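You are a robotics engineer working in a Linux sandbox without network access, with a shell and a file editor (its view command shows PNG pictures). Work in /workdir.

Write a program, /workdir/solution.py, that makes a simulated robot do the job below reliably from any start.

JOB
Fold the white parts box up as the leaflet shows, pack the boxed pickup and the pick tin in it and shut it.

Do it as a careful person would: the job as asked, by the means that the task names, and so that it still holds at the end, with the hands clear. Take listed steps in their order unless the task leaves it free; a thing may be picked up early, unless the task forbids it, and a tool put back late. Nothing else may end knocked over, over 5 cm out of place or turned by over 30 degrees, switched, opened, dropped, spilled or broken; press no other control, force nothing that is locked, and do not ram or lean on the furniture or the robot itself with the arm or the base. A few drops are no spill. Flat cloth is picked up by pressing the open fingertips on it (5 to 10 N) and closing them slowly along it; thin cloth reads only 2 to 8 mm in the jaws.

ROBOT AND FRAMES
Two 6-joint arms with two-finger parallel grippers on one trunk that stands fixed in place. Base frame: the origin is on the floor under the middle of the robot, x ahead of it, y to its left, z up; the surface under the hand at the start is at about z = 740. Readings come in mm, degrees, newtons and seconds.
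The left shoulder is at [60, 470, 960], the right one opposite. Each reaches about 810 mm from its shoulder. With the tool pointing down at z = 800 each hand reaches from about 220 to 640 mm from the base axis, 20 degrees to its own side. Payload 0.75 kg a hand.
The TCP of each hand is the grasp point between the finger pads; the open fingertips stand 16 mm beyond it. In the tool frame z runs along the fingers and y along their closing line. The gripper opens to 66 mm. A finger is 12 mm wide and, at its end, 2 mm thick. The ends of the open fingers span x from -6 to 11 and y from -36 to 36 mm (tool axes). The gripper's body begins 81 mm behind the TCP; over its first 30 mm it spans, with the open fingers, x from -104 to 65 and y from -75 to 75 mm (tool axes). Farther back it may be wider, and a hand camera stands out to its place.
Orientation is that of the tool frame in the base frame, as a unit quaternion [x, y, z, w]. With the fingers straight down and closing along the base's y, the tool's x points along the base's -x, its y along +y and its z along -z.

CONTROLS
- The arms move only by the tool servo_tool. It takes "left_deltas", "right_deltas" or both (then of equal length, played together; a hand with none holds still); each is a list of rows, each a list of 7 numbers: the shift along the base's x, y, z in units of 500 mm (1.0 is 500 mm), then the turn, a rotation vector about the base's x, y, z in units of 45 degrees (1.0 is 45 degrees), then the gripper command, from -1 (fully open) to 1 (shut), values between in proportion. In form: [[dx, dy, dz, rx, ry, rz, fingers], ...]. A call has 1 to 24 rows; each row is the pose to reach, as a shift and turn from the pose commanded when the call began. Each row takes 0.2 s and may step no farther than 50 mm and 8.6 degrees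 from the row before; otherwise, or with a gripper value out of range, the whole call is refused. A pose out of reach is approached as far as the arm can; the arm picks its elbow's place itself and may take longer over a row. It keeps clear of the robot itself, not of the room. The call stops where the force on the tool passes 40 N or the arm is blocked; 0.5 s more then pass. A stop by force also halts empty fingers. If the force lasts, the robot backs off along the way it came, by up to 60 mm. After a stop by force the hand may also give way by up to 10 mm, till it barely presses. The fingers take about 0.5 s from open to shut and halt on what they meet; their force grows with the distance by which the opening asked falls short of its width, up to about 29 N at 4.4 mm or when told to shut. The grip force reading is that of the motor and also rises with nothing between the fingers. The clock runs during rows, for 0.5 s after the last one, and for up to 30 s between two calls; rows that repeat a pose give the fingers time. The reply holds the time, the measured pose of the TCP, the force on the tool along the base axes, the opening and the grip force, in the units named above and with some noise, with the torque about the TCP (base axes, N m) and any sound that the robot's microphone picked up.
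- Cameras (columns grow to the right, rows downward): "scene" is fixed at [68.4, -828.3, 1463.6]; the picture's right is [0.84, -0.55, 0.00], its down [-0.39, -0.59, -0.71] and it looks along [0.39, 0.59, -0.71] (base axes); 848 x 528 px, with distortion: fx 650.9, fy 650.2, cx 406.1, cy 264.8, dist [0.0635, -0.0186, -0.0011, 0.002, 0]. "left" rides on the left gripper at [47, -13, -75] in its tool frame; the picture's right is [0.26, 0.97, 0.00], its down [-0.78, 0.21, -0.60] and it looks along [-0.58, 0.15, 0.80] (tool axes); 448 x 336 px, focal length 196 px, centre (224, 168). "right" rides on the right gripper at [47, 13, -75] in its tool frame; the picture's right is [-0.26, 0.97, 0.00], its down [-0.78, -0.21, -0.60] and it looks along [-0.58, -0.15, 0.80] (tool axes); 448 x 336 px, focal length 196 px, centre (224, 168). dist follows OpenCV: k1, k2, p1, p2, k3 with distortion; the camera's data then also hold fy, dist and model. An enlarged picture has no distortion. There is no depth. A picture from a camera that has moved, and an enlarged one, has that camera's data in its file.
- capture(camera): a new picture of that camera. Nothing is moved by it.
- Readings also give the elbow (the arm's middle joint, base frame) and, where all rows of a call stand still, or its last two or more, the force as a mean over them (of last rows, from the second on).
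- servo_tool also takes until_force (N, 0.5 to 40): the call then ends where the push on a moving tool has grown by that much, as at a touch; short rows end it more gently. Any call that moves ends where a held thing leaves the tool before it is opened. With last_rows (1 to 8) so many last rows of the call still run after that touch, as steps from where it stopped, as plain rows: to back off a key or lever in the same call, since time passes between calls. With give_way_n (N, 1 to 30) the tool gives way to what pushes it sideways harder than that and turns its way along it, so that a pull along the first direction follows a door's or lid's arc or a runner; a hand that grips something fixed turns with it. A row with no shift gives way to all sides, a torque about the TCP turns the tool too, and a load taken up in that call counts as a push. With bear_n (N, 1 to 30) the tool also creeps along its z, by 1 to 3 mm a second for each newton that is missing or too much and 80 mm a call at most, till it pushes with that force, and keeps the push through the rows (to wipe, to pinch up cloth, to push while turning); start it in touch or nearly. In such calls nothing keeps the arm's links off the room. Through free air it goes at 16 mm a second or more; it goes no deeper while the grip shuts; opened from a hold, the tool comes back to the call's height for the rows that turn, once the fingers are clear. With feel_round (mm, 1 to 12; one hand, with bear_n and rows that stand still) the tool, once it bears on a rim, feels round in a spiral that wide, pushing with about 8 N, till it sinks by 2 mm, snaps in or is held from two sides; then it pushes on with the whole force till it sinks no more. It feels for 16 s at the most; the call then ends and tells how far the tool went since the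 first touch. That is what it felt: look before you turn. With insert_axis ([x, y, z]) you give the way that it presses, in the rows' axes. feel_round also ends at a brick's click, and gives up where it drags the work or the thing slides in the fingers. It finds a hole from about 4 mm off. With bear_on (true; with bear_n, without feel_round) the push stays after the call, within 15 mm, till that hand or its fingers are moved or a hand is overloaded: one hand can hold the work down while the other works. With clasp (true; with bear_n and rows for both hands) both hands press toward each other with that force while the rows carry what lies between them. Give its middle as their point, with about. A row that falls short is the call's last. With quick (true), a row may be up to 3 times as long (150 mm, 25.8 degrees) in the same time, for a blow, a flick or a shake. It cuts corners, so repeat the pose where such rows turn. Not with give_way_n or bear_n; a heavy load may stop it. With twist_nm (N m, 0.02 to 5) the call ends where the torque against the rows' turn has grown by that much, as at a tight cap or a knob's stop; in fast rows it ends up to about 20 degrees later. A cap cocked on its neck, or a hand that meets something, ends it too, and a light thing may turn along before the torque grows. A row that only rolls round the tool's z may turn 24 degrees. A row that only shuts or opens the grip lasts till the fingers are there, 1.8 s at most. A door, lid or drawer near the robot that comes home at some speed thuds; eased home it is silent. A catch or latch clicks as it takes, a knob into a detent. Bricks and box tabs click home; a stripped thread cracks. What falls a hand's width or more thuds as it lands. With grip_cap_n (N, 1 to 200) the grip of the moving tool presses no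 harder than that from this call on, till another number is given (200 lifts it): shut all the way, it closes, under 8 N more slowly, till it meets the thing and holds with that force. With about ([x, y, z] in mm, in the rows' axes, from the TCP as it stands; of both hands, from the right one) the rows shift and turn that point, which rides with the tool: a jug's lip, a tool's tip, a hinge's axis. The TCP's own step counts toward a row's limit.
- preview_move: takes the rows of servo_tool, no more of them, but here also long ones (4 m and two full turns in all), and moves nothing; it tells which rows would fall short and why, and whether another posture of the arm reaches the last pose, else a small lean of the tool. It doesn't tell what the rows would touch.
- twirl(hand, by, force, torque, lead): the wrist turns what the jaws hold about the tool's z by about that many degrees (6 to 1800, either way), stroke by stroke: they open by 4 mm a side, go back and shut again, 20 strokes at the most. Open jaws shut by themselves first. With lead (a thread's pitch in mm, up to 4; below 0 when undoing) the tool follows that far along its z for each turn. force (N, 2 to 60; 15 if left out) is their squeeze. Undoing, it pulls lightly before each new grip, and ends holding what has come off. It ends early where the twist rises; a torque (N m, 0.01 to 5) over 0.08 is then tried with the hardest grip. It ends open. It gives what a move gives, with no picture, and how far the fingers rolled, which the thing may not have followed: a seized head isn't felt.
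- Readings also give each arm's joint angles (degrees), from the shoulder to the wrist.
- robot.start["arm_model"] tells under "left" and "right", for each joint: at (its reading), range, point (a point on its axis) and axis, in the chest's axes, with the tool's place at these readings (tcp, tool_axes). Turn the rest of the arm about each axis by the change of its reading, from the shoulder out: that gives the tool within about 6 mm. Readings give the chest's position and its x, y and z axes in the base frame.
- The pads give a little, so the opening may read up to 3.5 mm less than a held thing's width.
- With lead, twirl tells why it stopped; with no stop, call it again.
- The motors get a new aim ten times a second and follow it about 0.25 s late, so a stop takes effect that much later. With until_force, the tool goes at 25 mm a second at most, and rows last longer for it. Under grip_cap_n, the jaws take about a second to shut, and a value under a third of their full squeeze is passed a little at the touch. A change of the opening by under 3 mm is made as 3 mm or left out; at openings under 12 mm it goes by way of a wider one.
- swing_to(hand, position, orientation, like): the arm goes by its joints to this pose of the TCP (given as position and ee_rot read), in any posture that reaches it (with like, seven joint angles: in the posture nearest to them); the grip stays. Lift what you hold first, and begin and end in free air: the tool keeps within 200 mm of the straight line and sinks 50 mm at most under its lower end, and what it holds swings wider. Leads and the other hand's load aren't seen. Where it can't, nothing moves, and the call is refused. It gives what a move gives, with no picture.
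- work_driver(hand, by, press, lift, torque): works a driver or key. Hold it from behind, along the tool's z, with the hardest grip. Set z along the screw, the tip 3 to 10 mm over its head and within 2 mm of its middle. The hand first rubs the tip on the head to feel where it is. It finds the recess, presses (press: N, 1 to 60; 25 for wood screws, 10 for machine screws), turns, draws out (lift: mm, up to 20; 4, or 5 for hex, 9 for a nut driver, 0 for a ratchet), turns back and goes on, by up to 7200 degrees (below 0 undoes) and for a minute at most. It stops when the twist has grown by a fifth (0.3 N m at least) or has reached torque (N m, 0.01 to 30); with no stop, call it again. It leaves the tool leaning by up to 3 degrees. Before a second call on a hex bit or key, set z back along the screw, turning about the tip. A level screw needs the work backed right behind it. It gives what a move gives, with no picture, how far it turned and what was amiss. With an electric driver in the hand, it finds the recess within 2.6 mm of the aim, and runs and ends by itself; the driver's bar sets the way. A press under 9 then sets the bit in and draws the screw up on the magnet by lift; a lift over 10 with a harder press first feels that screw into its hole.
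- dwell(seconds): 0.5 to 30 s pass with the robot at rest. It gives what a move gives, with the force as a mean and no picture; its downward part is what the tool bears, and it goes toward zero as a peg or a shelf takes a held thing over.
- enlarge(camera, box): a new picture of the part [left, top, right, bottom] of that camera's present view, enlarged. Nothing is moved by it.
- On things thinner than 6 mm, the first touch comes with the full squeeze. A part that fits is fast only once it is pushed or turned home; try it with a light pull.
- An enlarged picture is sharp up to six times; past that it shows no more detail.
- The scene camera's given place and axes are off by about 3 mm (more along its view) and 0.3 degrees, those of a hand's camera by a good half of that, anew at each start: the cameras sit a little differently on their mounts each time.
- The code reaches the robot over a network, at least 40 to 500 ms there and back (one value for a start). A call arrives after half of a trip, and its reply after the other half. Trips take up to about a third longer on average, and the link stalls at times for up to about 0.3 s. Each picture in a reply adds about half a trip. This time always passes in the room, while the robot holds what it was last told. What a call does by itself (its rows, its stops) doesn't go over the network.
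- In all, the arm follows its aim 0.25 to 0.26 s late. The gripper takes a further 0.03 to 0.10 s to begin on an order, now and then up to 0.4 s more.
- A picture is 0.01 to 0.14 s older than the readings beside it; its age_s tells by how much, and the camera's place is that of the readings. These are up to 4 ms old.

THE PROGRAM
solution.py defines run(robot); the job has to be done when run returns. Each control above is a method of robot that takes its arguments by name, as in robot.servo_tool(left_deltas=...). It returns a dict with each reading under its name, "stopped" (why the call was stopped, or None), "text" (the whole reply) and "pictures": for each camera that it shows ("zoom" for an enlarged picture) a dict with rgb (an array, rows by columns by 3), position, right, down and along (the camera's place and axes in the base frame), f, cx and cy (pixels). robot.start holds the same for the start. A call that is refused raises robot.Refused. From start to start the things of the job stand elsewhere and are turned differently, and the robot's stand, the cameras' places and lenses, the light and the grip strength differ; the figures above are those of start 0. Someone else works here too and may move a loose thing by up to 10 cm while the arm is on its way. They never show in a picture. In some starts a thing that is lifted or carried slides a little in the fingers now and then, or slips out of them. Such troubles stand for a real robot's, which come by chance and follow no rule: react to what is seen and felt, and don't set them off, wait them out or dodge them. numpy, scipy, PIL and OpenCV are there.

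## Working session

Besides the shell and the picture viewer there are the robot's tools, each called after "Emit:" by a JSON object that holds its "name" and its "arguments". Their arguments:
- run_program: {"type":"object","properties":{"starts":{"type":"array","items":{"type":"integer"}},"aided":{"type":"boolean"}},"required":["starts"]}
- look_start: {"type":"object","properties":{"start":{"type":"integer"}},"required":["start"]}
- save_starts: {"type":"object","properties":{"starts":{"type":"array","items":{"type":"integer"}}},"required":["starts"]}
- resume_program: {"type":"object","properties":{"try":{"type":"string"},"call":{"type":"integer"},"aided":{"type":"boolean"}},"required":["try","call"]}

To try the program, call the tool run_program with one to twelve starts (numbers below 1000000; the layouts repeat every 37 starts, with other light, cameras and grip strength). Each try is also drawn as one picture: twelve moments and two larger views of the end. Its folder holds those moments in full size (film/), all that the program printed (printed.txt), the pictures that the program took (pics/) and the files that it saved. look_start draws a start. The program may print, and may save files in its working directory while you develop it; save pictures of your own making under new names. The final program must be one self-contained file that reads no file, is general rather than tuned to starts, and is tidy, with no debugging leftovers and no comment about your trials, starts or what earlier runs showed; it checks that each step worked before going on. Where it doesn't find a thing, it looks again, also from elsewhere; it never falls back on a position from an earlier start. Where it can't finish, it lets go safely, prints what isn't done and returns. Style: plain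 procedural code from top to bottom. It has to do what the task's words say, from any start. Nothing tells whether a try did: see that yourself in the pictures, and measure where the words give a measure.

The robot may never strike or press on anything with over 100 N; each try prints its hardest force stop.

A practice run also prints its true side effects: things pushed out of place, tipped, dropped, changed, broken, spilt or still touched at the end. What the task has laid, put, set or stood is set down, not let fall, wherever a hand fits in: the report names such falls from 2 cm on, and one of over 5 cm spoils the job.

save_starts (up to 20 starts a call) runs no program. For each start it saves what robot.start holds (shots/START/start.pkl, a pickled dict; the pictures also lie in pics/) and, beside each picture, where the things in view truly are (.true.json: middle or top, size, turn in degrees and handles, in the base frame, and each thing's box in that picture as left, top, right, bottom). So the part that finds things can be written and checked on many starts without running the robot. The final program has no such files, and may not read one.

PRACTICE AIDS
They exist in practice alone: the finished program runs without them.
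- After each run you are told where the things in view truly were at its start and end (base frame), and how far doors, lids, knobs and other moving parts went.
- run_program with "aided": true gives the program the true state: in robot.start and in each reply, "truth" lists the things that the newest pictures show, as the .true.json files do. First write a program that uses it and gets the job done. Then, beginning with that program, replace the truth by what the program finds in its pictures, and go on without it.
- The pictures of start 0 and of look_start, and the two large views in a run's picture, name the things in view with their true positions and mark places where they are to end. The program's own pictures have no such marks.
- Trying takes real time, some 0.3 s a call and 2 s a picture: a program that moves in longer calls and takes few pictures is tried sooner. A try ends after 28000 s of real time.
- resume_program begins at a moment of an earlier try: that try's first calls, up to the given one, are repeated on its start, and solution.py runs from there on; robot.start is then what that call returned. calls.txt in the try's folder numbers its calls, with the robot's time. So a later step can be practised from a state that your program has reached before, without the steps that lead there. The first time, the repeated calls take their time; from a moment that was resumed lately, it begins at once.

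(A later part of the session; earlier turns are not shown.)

```bash
cd /workdir; wc -l src/*.py; awk '/STEP shut/{f=1} f' runs/062_start88/log.txt | head -150
```

```text
   164 src/a_base.py
   301 src/b_see.py
   183 src/c_room.py
   190 src/d_move.py
   105 src/dev.py
   297 src/e_plan.py
   349 src/f_fold.py
   216 src/g_pack.py
   143 src/h_lid.py
   153 src/i_run.py
     4 src/t_exp.py
  2105 total
STEP shut 0
  slide [395.1   7.5   0.4] [392. -55.   0.] {'right': 25}
  look133 r88/146 T=90~2(94) Ebn=95~1(80) box=[395.    7.    0.5] off=[ 1.  -4.  -0.5] BAD
  slid r #698 tip=[  -3.  -213.3    6.5] miss=[1.5 3.7 1. ] F=[3 3 6] w=0.0/0.1 | box=396,-41,1 t0
  look134 s338/364  box=[396.8 -45.2  -0.2] off=[ 0.8 -4.2 -1.2]
  choose left margin 25 
  look135 l261/299 T=90~2(94) I=90~2(85) Ebn=95~1(80) box=[397.  -45.4  -0.1] off=[ 1.  -4.4 -1.1] BAD
    . l #707 tip=[-6.3 75.7 51.8] miss=[-6.3 -1.8 -2.7] F=[ 1 -1 16] w=65.9/0.0 | box=396,-36,1 t0
  choose right margin 22 (1, 10)
  look136 r169/193 T=90~2(95) I=90~2(85) Ebn=95~1(80) box=[396.  -41.2  -0.1] off=[-0.  -5.2 -1.1] BAD
    . r #711 tip=[   0.4 -298.4   14.9] miss=[ 0.4 -1.4  1.6] F=[-10  -8  18] w=35.3/0.1 | 
    . r #712 tip=[  -1.5 -293.4   11.9] miss=[-1.5  3.6 -1.4] F=[-5 -2 10] w=2.2/28.1 | P=49
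  look137 s121/168 r72/107 s267/325 r155/202 T=89~2(94) I=90~2(85) B=12~1(6) L=19~2(24) P=45~1(45) Ebn=94~1(83) box=[395.9 -38.2   0.4] off=[-0.1 -4.2 -0.6] BAD
  choose right margin 25 (1, 10)
  look138 r117/157 T=89~2(94) I=90~2(85) B=11~1(6) L=20~1(24) Ebn=94~1(83) box=[394.2 -39.2  -0.1] off=[-0.8 -6.2 -1.1] BAD
    . r #723 tip=[   1.1 -268.3  106.4] miss=[ 1.1 -0.4  0. ] F=[1 0 2] w=36.0/0.1 | Sn=90 Ebn=83 B=6 L=24 P=45 box=395,-33,1 t0
    . r #724 tip=[  -0.4 -268.7  104.1] miss=[-0.4 -0.8 -2.3] F=[1 0 2] w=2.2/14.7 | 
  look139 s141/167 r84/88 s269/310 r180/195 T=89~2(94) I=90~2(85) B=8~1(6) L=21~1(23) P=47~1(47) Ebn=94~1(84) box=[395.3 -36.2   0.4] off=[ 0.3 -4.2 -0.6] BAD
  choose right margin 24 (1, 10)
  look140 r121/146 T=89~2(94) I=90~2(85) Ebn=94~1(84) box=[394.5 -36.7   0.1] off=[-0.5 -4.7 -0.9] BAD
    . r #733 tip=[  -0.6 -271.6   99.3] miss=[-0.6 -1.2 -0.6] F=[2 0 3] w=36.4/0.2 | P=47
    . r #734 tip=[  -2.2 -271.    97.5] miss=[-2.2 -0.6 -2.4] F=[2 1 1] w=2.2/14.4 | L=22
  look141 s143/167 r77/82 s279/311 r167/186 T=89~2(94) I=90~2(85) B=10~1(9) L=22~1(24) P=46~1(46) Ebn=94~1(85) box=[395.5 -35.6   0.7] off=[ 0.5 -3.6 -0.3] BAD
FAILED the lid does not come up 
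STEP shut 1
  look142 s163/193 s317/352 B=7~2(9) L=26~2(24) P=77~2(46) box=[395.  -35.2   0.7] off=[ 0.  -4.2 -0.3] BAD
  contents [2829, 811]
  choose left margin 25 
  look144 l122/139 T=89~2(94) I=90~2(85) P=77~2(46) Ebn=94~1(85) box=[394.9 -34.9   1. ] off=[-0.1 -3.9 -0. ] BAD
    . l #754 tip=[-5.3 76.1 52. ] miss=[-5.3 -1.4 -2.5] F=[ 1  0 17] w=65.9/0.0 | Ebn=85 B=9 L=24 box=394,-27,1 t0
  choose right margin 25 (1, 10)
  look145 r33/43 T=89~2(95) I=90~2(85) P=78~2(46) Ebn=94~1(85) box=[395.2 -32.2   0.6] off=[ 1.2 -5.2 -0.4] BAD
    . r #758 tip=[   0.9 -252.9  108.8] miss=[0.9 2.9 1.9] F=[0 1 3] w=36.0/0.2 | L=22
    . r #759 tip=[   0.4 -254.5  106.9] miss=[ 0.4  1.3 -0. ] F=[0 2 2] w=0.0/5.9 | 
  look146 s150/180 r36/46 s314/350 r114/132 T=89~2(95) I=90~2(84) B=7~1(8) L=23~1(21) P=45~1(46) Ebn=94~1(85) box=[394.7 -31.4   0.7] off=[ 0.7 -4.4 -0.3] BAD
  choose right margin 24 (1, 10)
  look147 r120/133 T=89~2(95) I=90~2(84) Ebn=94~1(85) box=[395.1 -30.9   0.6] off=[ 1.1 -3.9 -0.4] BAD
    . r #769 tip=[   1.8 -273.6   98.8] miss=[ 1.8 -2.6  0.3] F=[0 0 2] w=37.4/0.1 | 
    . r #770 tip=[   0.6 -272.6   96.8] miss=[ 0.6 -1.6 -1.7] F=[3 1 1] w=2.2/14.8 | 
  look148 s152/180 r94/97 s296/328 r189/198 T=89~2(94) I=90~2(85) B=13~1(12) L=23~1(24) P=44~1(45) Ebn=95~1(86) box=[395.1 -30.9   0.8] off=[ 0.1 -2.9 -1.2] BAD
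  choose right margin 25 (1, 10)
  look149 r126/143 T=89~2(94) I=90~2(85) Ebn=94~1(86) box=[395.  -31.    0.6] off=[ 1.  -4.  -1.4] BAD
    . r #779 tip=[   0.7 -259.5  118.6] miss=[ 0.7 -0.4 -0.6] F=[0 0 1] w=36.4/0.1 | B=12 L=24 P=45
    . r #780 tip=[   0.3 -259.   117.6] miss=[ 0.3  0.  -1.6] F=[1 0 1] w=2.2/14.4 | 
  look150 s149/180 r95/98 s282/317 r192/203 T=89~2(94) I=90~2(85) B=13~1(13) L=24~1(24) P=43~1(45) Ebn=95~1(87) box=[395.2 -30.7   0.9] off=[ 0.2 -3.7 -1.1] BAD
FAILED the lid does not come up 
STEP shut 2
  look151 s164/193 s314/352 B=11~2(13) L=27~2(24) P=72~2(45) box=[394.8 -30.6   0.9] off=[ 0.8 -3.6 -1.1] BAD
  contents [2566, 956]
  choose left margin 25 
  look153 l112/138 T=89~2(94) I=90~2(85) P=72~2(45) Ebn=95~1(87) box=[394.6 -30.1   1.2] off=[ 0.6 -3.1 -0.8] BAD
    . l #801 tip=[-5.9 75.8 51.9] miss=[-5.9 -1.7 -2.6] F=[ 1  0 17] w=65.9/0.1 | box=394,-23,2 t0
  choose right margin 25 (-1, 20)
  look154 r76/147 T=89~2(95) I=90~2(84) P=72~2(45) Ebn=95~1(87) box=[394.6 -32.6   1.4] off=[ 0.6 -9.6 -0.6] BAD
    . r #806 tip=[  -1.  -249.2  119.6] miss=[-1.  -1.3 -1.7] F=[0 1 1] w=36.0/0.1 | B=9 L=19 P=48
    . r #807 tip=[  -1.8 -250.9  117.1] miss=[-1.8 -3.  -4.2] F=[-1  0  1] w=0.0/6.5 | 
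  look155 s151/180 r51/76 s302/339 r149/213 T=89~2(95) I=90~2(84) B=8~1(10) L=21~2(19) P=82~1(48) Ebn=94~0(86) box=[394.2 -26.3   0.8] off=[ 0.2 -3.3 -1.2] BAD
  choose right margin 25 (1, 10)
  look156 NOFIT r22/43 T=89~2(95) I=90~2(84) P=82~1(48) Ebn=94~1(86) box=[394.2 -26.3   0.8] off=[ 0.2 -3.3 -1.2]
  look157 s262/301 T=89~2(95) I=90~2(84) P=82~1(48) Ebn=94~1(86) box=[394.1 -26.4   0.8] off=[ 0.1 -3.4 -1.2] BAD
    . r #819 tip=[   0.1 -260.7   98.4] miss=[0.1 0.9 0.2] F=[0 1 2] w=37.1/0.1 | L=16
    . r #820 tip=[  -0.1 -262.9   96.9] miss=[-0.1 -1.3 -1.4] F=[0 0 1] w=0.0/21.8 | 
  look158 s152/181 r28/39 s318/351 r98/120 T=89~2(95) I=90~2(84) B=8~1(8) L=17~1(17) P=48~1(48) Ebn=95~1(86) box=[394.  -26.2   0.7] off=[ 0.  -4.2 -0.3] BAD
  choose right margin 22 (1, 10)
  look159 r121/127 T=89~2(95) I=90~2(84) Ebn=95~1(86) box=[394.3 -25.8   0.7] off=[ 0.3 -3.8 -0.3] BAD
    . r #830 tip=[   0.7 -277.    89.5] miss=[ 0.7 -0.3  0.6] F=[0 0 1] w=36.0/0.2 | 
    . r #831 tip=[  -0.9 -275.8   87.7] miss=[-0.9  0.9 -1.2] F=[1 0 2] w=2.2/14.2 | 
  look160 s150/180 r91/93 s295/328 r183/189 T=89~2(94) I=90~2(85) B=17~1(15) L=23~1(25) P=44~1(44) Ebn=95~1(87) box=[394.9 -25.6   1.2] off=[ 0.9 -3.6 -0.8] BAD
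FAILED the lid does not come up 
STEP shut 3
  look161 s160/193 s316/352 B=16~2(15) L=25~2(25) P=71~2(44) box=[394.4 -25.7   1. ] off=[ 0.4 -3.7 -1. ] BAD
  contents [2938, 798]
  choose left margin 25 
  look163 l107/136 T=89~2(94) I=90~2(85) P=71~2(44) Ebn=95~1(87) box=[394.1 -25.2   1.3] off=[ 0.1 -3.2 -0.7] BAD
    . l #851 tip=[-3.6 75.5 52.2] miss=[-3.6 -2.  -2.3] F=[ 1 -1 15] w=65.9/0.1 | B=15 L=25 P=44 box=393,-19,1 t0
  choose right margin 25 (-1, 20)
  look164 r101/158 T=89~2(95) I=90~2(84) P=70~1(44) Ebn=95~1(87) box=[393.1 -24.2   0.8] off=[ 0.1 -5.2 -0.2] BAD
    . r #856 tip=[  -0.5 -242.5  127.3] miss=[-0.5  0.4 -2.2] F=[1 1 2] w=36.0/0.0 | B=13 L=22
    . r #857 tip=[  -0.6 -244.1  126.2] miss=[-0.6 -1.2 -3.4] F=[0 1 1] w=0.0/5.9 | 
  look165 s149/179 r45/72 s312/349 r158/198 T=89~2(95) I=90~2(84) B=12~1(13) L=23~1(22) P=44~1(44) Ebn=94~1(87) box=[393.7 -22.4   0.6] off=[ 0.7 -4.4 -0.4] BAD
  choose right margin 25 (1, 10)
  look166 r119/136 T=89~2(95) I=90~2(84) Ebn=94~1(87) box=[393.2 -21.8   0.7] off=[ 0.2 -3.8 -0.3] BAD
    . r #868 tip=[  -1.  -262.7  115.7] miss=[-1.  -0.6  1.2] F=[1 1 2] w=36.0/0.1 | 
    . r #869 tip=[  -1.9 -262.7  113.9] miss=[-1.9 -0.5 -0.7] F=[ 1 -1  1] w=2.2/14.8 | 
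  look167 s155/180 r94/100 s291/323 r188/201 T=89~2(94) I=90~2(85) B=16~1(16) L=25~1(24) P=42~1(44) Ebn=95~0(87) box=[394.4 -21.5   1.1] off=[ 0.4 -3.5 -0.9] BAD
  choose right margin 25 (1, 10)
  look168 r136/147 T=89~2(94) I=90~2(85) Ebn=95~1(87) box=[394.1 -21.5   0.9] off=[ 0.1 -3.5 -1.1] BAD
    . r #878 tip=[  -0.2 -250.4  130.8] miss=[-0.2 -0.9 -1.3] F=[0 1 2] w=36.4/0.1 | B=16 L=24
    . r #879 tip=[  -2.6 -250.2  127.8] miss=[-2.6 -0.7 -4.4] F=[0 0 2] w=2.2/15.0 | 
  look169 s146/179 r88/96 s277/311 r181/199 T=89~2(94) I=90~2(85) B=16~1(16) L=25~1(24) P=41~1(44) Ebn=95~1(87) box=[395.4 -20.9   1.8] off=[ 0.4 -3.9 -0.2] BAD
FAILED the lid does not come up 
```

```bash
cd /workdir; cat src/h_lid.py
```

```text
# ---------------------------------------------------------------- shutting the lid

def hold_front_wall(hand):
    """Both tips of the open fingers press on the top of the front wall, leaning away from the lid's path."""
    point = np.array([0, 77.5, 54.5])
    options = [(abs(lean - 48) / 2, turn(-lean, 0, 0) @ turn(0, 0, yaw) @ DOWN) for lean in (42, 48, 54) for yaw in (90, -90)]
    R = choose(hand, options, lambda R: [(point, R, tip_of(), FULL)], frames_with(back=90, lid=56))
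    touch_down(hand, point, R, lowest_tip(R), FULL, 11)
    follow(hand, [(point, R, lowest_tip(R), FULL, -14 * UP - 2.5 * FRONTWARD)])


def raise_lid(hand):
    """Take the flap by its faces and swing the lid up, pulled straight so that the back wall's crease gives."""
    now = np.array([angle('back'), angle('lid'), angle('flap')])
    goal = np.array([min(74, 137 - now[2]), 10, now[2] - 12])

    def pose(option, part, gap, pull=0., away=0.):
        back, lid, flap = now + part * (goal - now)
        frames = frames_with(back=back, lid=lid, flap=flap)
        axes, shift = frames['flap']
        R = leaning(-FRONTWARD, option[0], 90 - back - lid - flap, option[1])
        return axes @ [0, -303 - away, 0] + shift, R, tip_of(), gap, -pull * frames['lid'][0][:, 1]

    option = choose(hand, SIDEWAYS, lambda option: [pose(option, part, 30)[:4] for part in (0, .25, .5, .75, 1)])
    fly(hand, *pose(option, 0, 36, 0, 40)[:4], check=True)
    follow(hand, [pose(option, 0, 36), pose(option, 0, 0)], grip_cap_n=14)
    if play({hand: through(hand, [pose(option, part, 0, 2) for part in np.r_[1:8, 6:2:-1] / 7], 10)}):
        play({hand: through(hand, [pose(option, 3 / 7, 44)], 10)})
    point, R = tool_in_box(hand, tip_of())
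    play({hand: line(hand, above(hand, point - 70 * R[:, 2], R, tip_of(), 0), R, tip_of(), 44, pace=14)})
    measure(hand, back=(-2, 32, 56), lid=(-8, 0, max(28, now[1])), flap=(20, now[2] - 3, now[2] + 8))


def push_lid_over(hand):
    """One fingertip pushes the lid over from behind, and the other comes to back the rear wall."""
    def pose(option, back, lid, along, force=0., off=0.):
        axes, shift = frames_with(back=back, lid=lid)['lid']
        point = axes @ [0, -134 - along, -HALF_CARD] + shift - off * FRONTWARD
        across, up = point[1] + 83.1, point[2] - 30
        if back < 90:
            lean, gap = 52, np.interp(back, [45, 75], [0, FULL]) * (along > 20)
        else:
            lean, gap = min(55, np.degrees(np.arctan2(up, across))), min(FULL, np.hypot(up, across))
        return point, leaning(-FRONTWARD, option[0], lean, option[1]), tip_of(gap, option[0]), gap, force * axes[:, 2]

    now = angle('back'), angle('lid')
    stages = [(35, 18, 134, .5), (50, 22, 115, .7), (64, 25, 90, 1), (78, 28, 62, 1.3), (90, 32, 46, 2), (90, 44, 42, 2)]
    stages = [stage for stage in stages if sum(stage[:2]) > sum(now) + 10]
    if now[0] < 80 and now[1] > 30:      # bent any further, the lid would set its wings on the ears: push at its crease
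        stages = [(back, now[1], 4, 3) for back in (60, 70, 80, 89) if back > now[0]] + [(90, now[1], 18, 1)]
    stages.append((90, max(56, now[1]), 42, 2))
    along = min(138, stages[0][2] + 10)
    stages = [(*now, along, 0, 45), (*now, along, 0, 10)] + stages
    option = choose(hand, SIDEWAYS, lambda option: [pose(option, *stage)[:4] for stage in stages[::2] + stages[-1:]],
                    frames_with(back=90, lid=90))
    fly(hand, *pose(option, *stages[0])[:4], height=150)
    follow(hand, [pose(option, *stage) for stage in stages[1:]])
    point, _, tip = pose(option, *stages[-1])[:3]
    reached = tool_in_box(hand, tip)[0]
    if np.linalg.norm(reached - point) > 15 or reached[2] > point[2] + 8:
        raise Failed('the lid does not go over')
    expect([FOLD['back'], FOLD['lid']], [90.5, 92 - np.degrees(np.arctan2(reached[2] - 53.9, reached[1] + 81.6))], 1.5)


def tuck_flap(hand):
    """One fingertip bends the flap under and the other bears on the lid; they bring it down and press it home."""
    def tuck(option, lid, flap, along, force=0., off=0.):
        frames = frames_with(back=90, lid=lid, flap=flap)
        axes, shift = frames['flap']
        point = axes @ [0, -287 - along, -HALF_CARD - off] + shift
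        corner = axes @ [0, -287, 0] + shift - point
        across, top = unit([0, -1, 1]), -frames['lid'][0][:, 2]
        gap = max(corner @ across + 3, (corner @ top + 2.5) / (across @ top)) if flap > 100 else 34
        return point, leaning(FRONTWARD, option[0], 45, option[1]), tip_of(gap, -option[0]), gap, force * axes[:, 2]

    def press(option, lid, lean, gap, force=0.):
        axes, shift = frames_with(back=90, lid=lid)['lid']
        point = axes @ [0, -270, -HALF_CARD] + shift
        return point, leaning(FRONTWARD, option[0], lean, option[1]), tip_of(gap, option[0]), gap, force * axes[:, 2]

    option = choose(hand, SIDEWAYS, lambda option: [tuck(option, 54, 110, 28)[:4], tuck(option, 82, 110, 15)[:4],
                                                    press(option, 90, 10, FULL)[:4]], least=-8)
    lift_off(hand)
    point, R = tuck(option, 54, angle('flap'), 28, 0, 25)[:2]
    way = [(115, 78, tool_in_box(hand, tip_of())[1]), (150, 95, R), (140, point[2] + 10, R)]
    glide(hand, through(hand, [(np.array([0., v, z]), axes, tip_of(), 0, NO_PUSH) for v, z, axes in way], 14))
    if not look([close_up(), photo(hand)], 3) or angle('back') + angle('lid') < 133:
        raise Failed('the lid does not go over')
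    lid, fold = angle('back') + angle('lid') - 89, angle('flap')
    follow(hand, [tuck(option, lid, fold, 28, 0, 25)] + [tuck(option, lid, flap, 28, 2) for flap in np.linspace(fold, 111, 4)[1:]])
    follow(hand, [tuck(option, max(62, lid), 110, 27, 2)])
    for _ in range(4):      # the box slides back till the other hand bears it
        before = MEAN[:2].copy()
        follow(hand, [tuck(option, 67, 110, 26, 2)])
        expect([FOLD['back'], FOLD['lid'], FOLD['flap']], [88, 69, 105], [2, 4, 8])
        look([close_up(), photo(hand)], 6, {'lid': (60, 76), 'flap': (76, 124)})
        if np.linalg.norm(MEAN[:2] - before) < 3:
            break
    way = [tuck(option, down, 110, along, 2) for down, along in ((71, 25), (76, 21), (82, 15))]
    follow(hand, way)
    if tool_in_box(hand, way[-1][2])[0][2] > way[-1][0][2] + 8:
        raise Failed('the flap does not go in')
    follow(hand, [press(option, *stage) for stage in ((81, 25, 28), (81, 10, 32), (82, 10, FULL), (86, 10, FULL, 2), (90, 10, FULL, 4))])


def contents_show():
    """Whether the colours of the packed things show from over the box."""
    origin, axes = box_pose()
    picture = view_from('left', np.array([-30., 100, 210])) or view_from('left', np.array([-60., 140, 210]))
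    if not picture:
        raise Failed('the left hand cannot look at the lid')
    park('left')
    region = np.zeros(picture['grey'].shape, np.uint8)
    corners = origin + np.array([(-100, -100, 20), (100, -100, 20), (100, 110, 20), (-100, 110, 20)]) @ axes.T
    cv2.fillConvexPoly(region, np.int32(project(picture, corners)), 1)
    log('  contents', [int((coloured(picture, ITEMS[item][0], .1) & region).sum()) for item in ITEMS]); keep('contents', picture['rgb'])  # DEV
    return any((coloured(picture, ITEMS[item][0], .1) & region).sum() > 300 for item in ITEMS)


def lid_is_slack():
    """Whether the back wall still lies, or its crease is less broken than the lid's, which would then take all the fold."""
    return angle('back') < max(12, min(angle('lid') - 5, 22))


def shut():
    if angle('back') + angle('lid') < 12:
        bring_to(LID_WORK)
    elif not contents_show():
        return
    hold_front_wall('left')
    for _ in range(3):
        if lid_is_slack():
            raise_lid('right')
    if lid_is_slack():
        raise Failed('the lid does not come up')
    checkpoint('raised')  # DEV
    push_lid_over('right')
    tuck_flap('left')
    expect([FOLD['back'], FOLD['lid'], FOLD['flap']], [88, 93, 87], 1.5)
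    let_go()
    if contents_show():
        raise Failed('the lid does not stay shut')
```

```bash
cd /workdir; for d in runs/062_*; do echo == $d; awk '/STEP shut/{f=1} f' $d/log.txt | grep -v "^  choose" | sed -n '5,11p' | cut -c1-190; done 2>&1 | head -120
```

```text
== runs/062_start111
  look139 s487/516  box=[400.5 -41.5   1.4] off=[-2.5 -0.5 -0.6]
  look140 l281/309 I=89~1(85) box=[400.5 -40.5   1.3] off=[-2.5  0.5 -0.7]
    . l #732 tip=[-4.9 74.2 54.8] miss=[-4.9 -3.3  0.3] F=[ 0 -1 17] w=66.0/0.1 | 
  look141 r154/179 I=89~1(85) box=[398.9 -39.4   1.5] off=[-4.1  1.6 -0.5]
    . r #736 tip=[  -1.1 -297.3   13.8] miss=[-1.1 -2.1 -1.6] F=[-3  0  2] w=35.9/0.1 | 
    . r #737 tip=[   1.6 -295.5   14.3] miss=[ 1.6 -0.3 -1.1] F=[0 1 7] w=2.1/32.8 | P=58
  look142 s271/291 r71/72 s471/499 r150/158 I=89~1(84) B=25~1(24) L=-1~1(-0) P=59~1(58) box=[399.7 -37.6   1.2] off=[-2.3 -0.6  0.2]
== runs/062_start42
  look151 s423/468  box=[394.7 -41.2   1.5] off=[-1.3  5.8  0.5]
  look152 l136/143 T=89~2(94) I=91~2(85) box=[394.3 -40.8   1.5] off=[-1.7  6.2  0.5] BAD
    . l #786 tip=[-5.9 75.6 51.8] miss=[-5.9 -1.9 -2.7] F=[ 1 -2 15] w=66.0/0.1 | box=396,-45,1 t0
  look153 r152/171 T=89~2(95) I=91~2(84) box=[393.9 -37.9   1.5] off=[-2.1  7.1  0.5] BAD
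    . r #790 tip=[   1.1 -295.    14.5] miss=[ 1.1 -0.1 -0. ] F=[1 0 2] w=35.6/0.1 | 
    . r #791 tip=[   0.6 -293.9   13.7] miss=[ 0.6  0.9 -0.8] F=[-1  0  4] w=2.3/12.4 | P=60
  look154 s211/246 r66/70 s418/455 r146/158 T=89~2(95) I=91~2(84) B=25~1(24) L=-2~1(-0) P=58~1(58) box=[394.5 -37.8   1.4] off=[-1.5  6.2  0.4] BAD
== runs/062_start45
  look155 s405/427  box=[395.5 -42.5   0.4] off=[2.5 4.5 0.4]
  look156 l301/328  box=[395.5 -42.2   0.4] off=[2.5 4.8 0.4]
    . l #823 tip=[ 1.4 77.8 54.8] miss=[1.4 0.3 0.3] F=[ 4 -1 18] w=65.7/0.1 | 
  look157 r160/180  box=[396.  -41.8   0.6] off=[3.  5.2 0.6]
    . r #827 tip=[   0.1 -297.    15.3] miss=[ 0.1 -1.7  0.2] F=[-1  0  1] w=35.7/0.0 | 
    . r #828 tip=[  -0.3 -295.6   15.5] miss=[-0.3 -0.3  0.4] F=[0 1 5] w=2.3/12.6 | P=56
  look158 s223/242 r64/72 s388/414 r148/161 B=25~1(24) L=-2~1(-0) P=55~1(56) box=[395.5 -42.6   0.8] off=[2.5 5.4 0.8]
== runs/062_start47
  look144 s405/438  box=[396.5 -43.4   1.4] off=[2.5 4.6 0.4]
  look145 l274/313  box=[395.9 -42.7   1.4] off=[1.9 5.3 0.4]
    . l #774 tip=[ 0.2 78.4 55.1] miss=[0.2 0.9 0.6] F=[ 3 -2 14] w=66.0/0.0 | 
  look146 r155/179  box=[395.9 -42.6   1.6] off=[1.9 5.4 0.6]
    . r #778 tip=[   0. -296.   14.] miss=[ 0.  -0.6 -1.5] F=[-2 -1  2] w=35.9/0.0 | 
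    . r #779 tip=[   0.7 -295.1   14.5] miss=[ 0.7  0.4 -1. ] F=[-3  0  7] w=1.9/32.8 | P=57
  look147 s230/254 r64/69 s388/415 r143/156 B=25~1(24) L=-1~1(-0) P=57~1(58) box=[396.4 -43.6   1.7] off=[2.4 4.4 0.7]
== runs/062_start50
  look142 s367/380  box=[395.8 -43.1   1. ] off=[-4.2  1.9  1. ]
  look143 l248/308 T=89~2(94) I=91~2(85) box=[395.9 -43.3   0.9] off=[-4.1  1.7  0.9] BAD
    . l #750 tip=[-5.3 74.7 51.7] miss=[-5.3 -2.8 -2.8] F=[ 2  0 16] w=65.9/0.1 | box=399,-41,0 t0
  look144 r145/179 T=89~2(95) I=91~2(85) box=[393.7 -40.5   0.7] off=[-5.3  0.5  0.7] BAD
    . r #754 tip=[  -0.4 -297.6   16. ] miss=[-0.4 -2.   0.5] F=[-1  0  2] w=35.8/0.1 | 
    . r #755 tip=[   0.5 -295.3   16.2] miss=[0.5 0.3 0.6] F=[-1 -1  8] w=1.9/33.0 | P=56
  look145 s177/188 r57/72 s338/353 r134/158 T=89~2(95) I=91~2(85) B=24~1(24) L=-1~1(-0) P=56~1(55) box=[394.4 -40.    0.3] off=[-3.6  2.   0.3] BAD
== runs/062_start55
  look157 s385/475 Ebn=93~1(83) box=[395.3 -42.5   2. ] off=[ 0.3  2.5 -0. ] BAD
  look158 l272/292 T=90~1(94) I=91~2(85) Ebn=93~1(83) box=[394.9 -42.7   2. ] off=[-0.1  2.3  0. ] BAD
    . l #836 tip=[-0.7 76.8 53.7] miss=[-0.7 -0.7 -0.8] F=[ 2 -2 14] w=66.0/0.2 | 
  look159 r149/186 T=90~2(94) I=91~2(85) Ebn=93~1(83) box=[394.  -41.2   2.3] off=[-1.   2.8  0.3] BAD
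    . r #840 tip=[   0.  -298.6   13.9] miss=[ 0.  -2.3 -0.5] F=[-3 -3  6] w=35.9/0.1 | 
    . r #841 tip=[  -0.4 -295.9   13.5] miss=[-0.4  0.4 -0.8] F=[-1  0  6] w=2.4/13.4 | P=52
  look160 s201/262 r71/73 s332/400 r142/159 T=89~1(95) I=91~1(85) B=22~1(22) L=4~1(4) P=52~1(52) Ebn=93~1(88) box=[393.5 -39.3   1.9] off=[ 0.5  2.7 -0.1] BAD
== runs/062_start56
  look150 s395/431 Ebn=95~0(89) box=[395.4 -45.8   1.7] off=[0.4 5.2 0.7] BAD
  look151 l273/313 T=88~2(94) I=91~2(86) Ebn=95~1(89) box=[394.4 -44.9   2. ] off=[-0.6  6.1  1. ] BAD
    . l #800 tip=[-5.8 75.8 51.7] miss=[-5.8 -1.7 -2.8] F=[ 0  1 16] w=65.8/0.0 | box=394,-46,1 t0
  look152 r157/173 T=88~2(94) I=91~2(86) Ebn=95~1(89) box=[395.  -40.2   1.7] off=[1.  5.8 0.7] BAD
    . r #804 tip=[  -0.5 -299.7   15.2] miss=[-0.5 -2.9  0.9] F=[-8 -6 13] w=34.3/0.1 | 
    . r #805 tip=[  -0.6 -295.9   12.9] miss=[-0.6  0.9 -1.5] F=[-2 -1  7] w=2.3/13.2 | P=51
  look153 s199/240 r90/93 s321/373 r163/178 T=88~2(94) I=91~1(85) B=24~1(24) L=0~1(-0) P=51~1(51) Ebn=95~0(89) box=[395.1 -41.4   1.9] off=[0.1 5.6 0.9] BAD
== runs/062_start75
  look165 s408/493  box=[394.8 -37.4   2. ] off=[-9.2 -1.4  0. ]
  look166 l254/306  box=[396.1 -37.8   1.8] off=[-7.9 -1.8 -0.2]
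    . l #890 tip=[-2.2 77.  52.7] miss=[-2.2 -0.5 -1.8] F=[ 2 -3 14] w=65.5/0.0 | box=403,-33,2 t0
  look167 r162/178  box=[395.  -34.8   2. ] off=[-8.  -1.8  0. ]
    . r #894 tip=[  -0.8 -295.7   14.8] miss=[-0.8 -0.   0.3] F=[-3 -1  2] w=34.8/0.0 | 
    . r #895 tip=[  -0.5 -295.1   14.1] miss=[-0.5  0.6 -0.5] F=[-4  0  6] w=2.2/15.2 | P=55
  look168 s168/214 r67/73 s316/379 r138/159 B=24~1(-1) L=-0~1(-0) P=55~1(55) box=[394.6 -33.7   2. ] off=[-7.4 -1.7  0. ]
== runs/062_start83
  look158 s430/490  box=[394.9 -43.3   1.6] off=[8.9 2.7 0.6]
  look159 l273/303 T=90~2(94) I=91~2(85) box=[394.2 -42.9   1.6] off=[8.2 3.1 0.6] BAD
    . l #819 tip=[-5.5 75.6 52.9] miss=[-5.5 -1.9 -1.6] F=[ 3 -4 12] w=65.5/0.0 | 
  look160 r167/187 T=90~2(95) I=91~2(84) box=[393.  -40.6   1.6] off=[7.  4.4 0.6] BAD
    . r #823 tip=[  -2.6 -296.4   13.1] miss=[-2.6 -0.6 -1. ] F=[-1  0  1] w=35.5/0.1 | box=386,-44,1 t0
    . r #824 tip=[  -2.5 -295.2   12.8] miss=[-2.5  0.7 -1.3] F=[-1 -1  4] w=2.2/15.4 | P=55
  look161 s217/249 r66/71 s390/425 r145/158 T=89~2(95) I=91~2(84) B=24~1(23) L=0~1(-0) P=53~1(53) box=[393.7 -38.9   1.7] off=[8.7 3.1 0.7] BAD
== runs/062_start86
  look137 s358/385  box=[396. -42.  -2.] off=[ 3. -4. -0.]
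  look138 l128/140  box=[395.6 -41.4  -2.1] off=[ 2.6 -3.4 -0.1]
    . l #731 tip=[-6.1 75.2 51.7] miss=[-6.1 -2.3 -2.8] F=[ 1 -2 15] w=65.8/0.0 | box=393,-35,-2 t0
  look139 r138/174  box=[393.3 -39.6  -2.4] off=[ 0.3 -4.6 -0.4]
    . r #735 tip=[  -1.6 -296.6   14.5] miss=[-1.6 -1.6 -0.1] F=[-1 -1  2] w=36.3/0.0 | 
    . r #736 tip=[  -0.2 -293.5   14.9] miss=[-0.2  1.5  0.2] F=[0 2 3] w=2.3/13.0 | P=57
  look140 s178/212 r58/71 s319/342 r123/153 B=17~1(23) L=9~2(-0) P=56~1(59) box=[394.6 -39.1  -2.9] off=[ 3.6 -4.1  0.1] BAD
== runs/062_start88
  look134 s338/364  box=[396.8 -45.2  -0.2] off=[ 0.8 -4.2 -1.2]
  look135 l261/299 T=90~2(94) I=90~2(85) Ebn=95~1(80) box=[397.  -45.4  -0.1] off=[ 1.  -4.4 -1.1] BAD
    . l #707 tip=[-6.3 75.7 51.8] miss=[-6.3 -1.8 -2.7] F=[ 1 -1 16] w=65.9/0.0 | box=396,-36,1 t0
  look136 r169/193 T=90~2(95) I=90~2(85) Ebn=95~1(80) box=[396.  -41.2  -0.1] off=[-0.  -5.2 -1.1] BAD
    . r #711 tip=[   0.4 -298.4   14.9] miss=[ 0.4 -1.4  1.6] F=[-10  -8  18] w=35.3/0.1 | 
    . r #712 tip=[  -1.5 -293.4   11.9] miss=[-1.5  3.6 -1.4] F=[-5 -2 10] w=2.2/28.1 | P=49
  look137 s121/168 r72/107 s267/325 r155/202 T=89~2(94) I=90~2(85) B=12~1(6) L=19~2(24) P=45~1(45) Ebn=94~1(83) box=[395.9 -38.2   0.4] off=[-0.1 -4.2 -0.6] BAD
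== runs/062_start91
  look161 s403/431  box=[395.4 -40.2   1.2] off=[ 0.4  0.8 -0.8]
  look162 l280/323 T=89~2(93) I=91~2(87) box=[394.7 -40.6   1.2] off=[-0.3  0.4 -0.8]
    . l #851 tip=[-8.4 75.7 51.9] miss=[-8.4 -1.8 -2.6] F=[ 1 -1 17] w=66.0/0.0 | T=95 box=394,-36,1 t0
  look163 r158/179 T=89~2(95) I=91~2(85) box=[394.  -36.7   1.1] off=[ 0.  -0.7  0.1] BAD
    . r #855 tip=[  -2.3 -296.8   15.8] miss=[-2.3 -0.2  1.1] F=[ 0 -1  2] w=36.0/0.0 | I=85
    . r #856 tip=[  -3.7 -294.7   14.6] miss=[-3.7  1.9 -0.2] F=[-2  1  5] w=2.0/33.7 | P=52
  look164 s206/233 r78/85 s337/374 r158/172 T=88~2(95) I=91~1(84) B=25~1(24) L=-2~1(-0) P=52~1(52) box=[395.2 -34.    1.1] off=[0.2 1.  0.1] BAD
```

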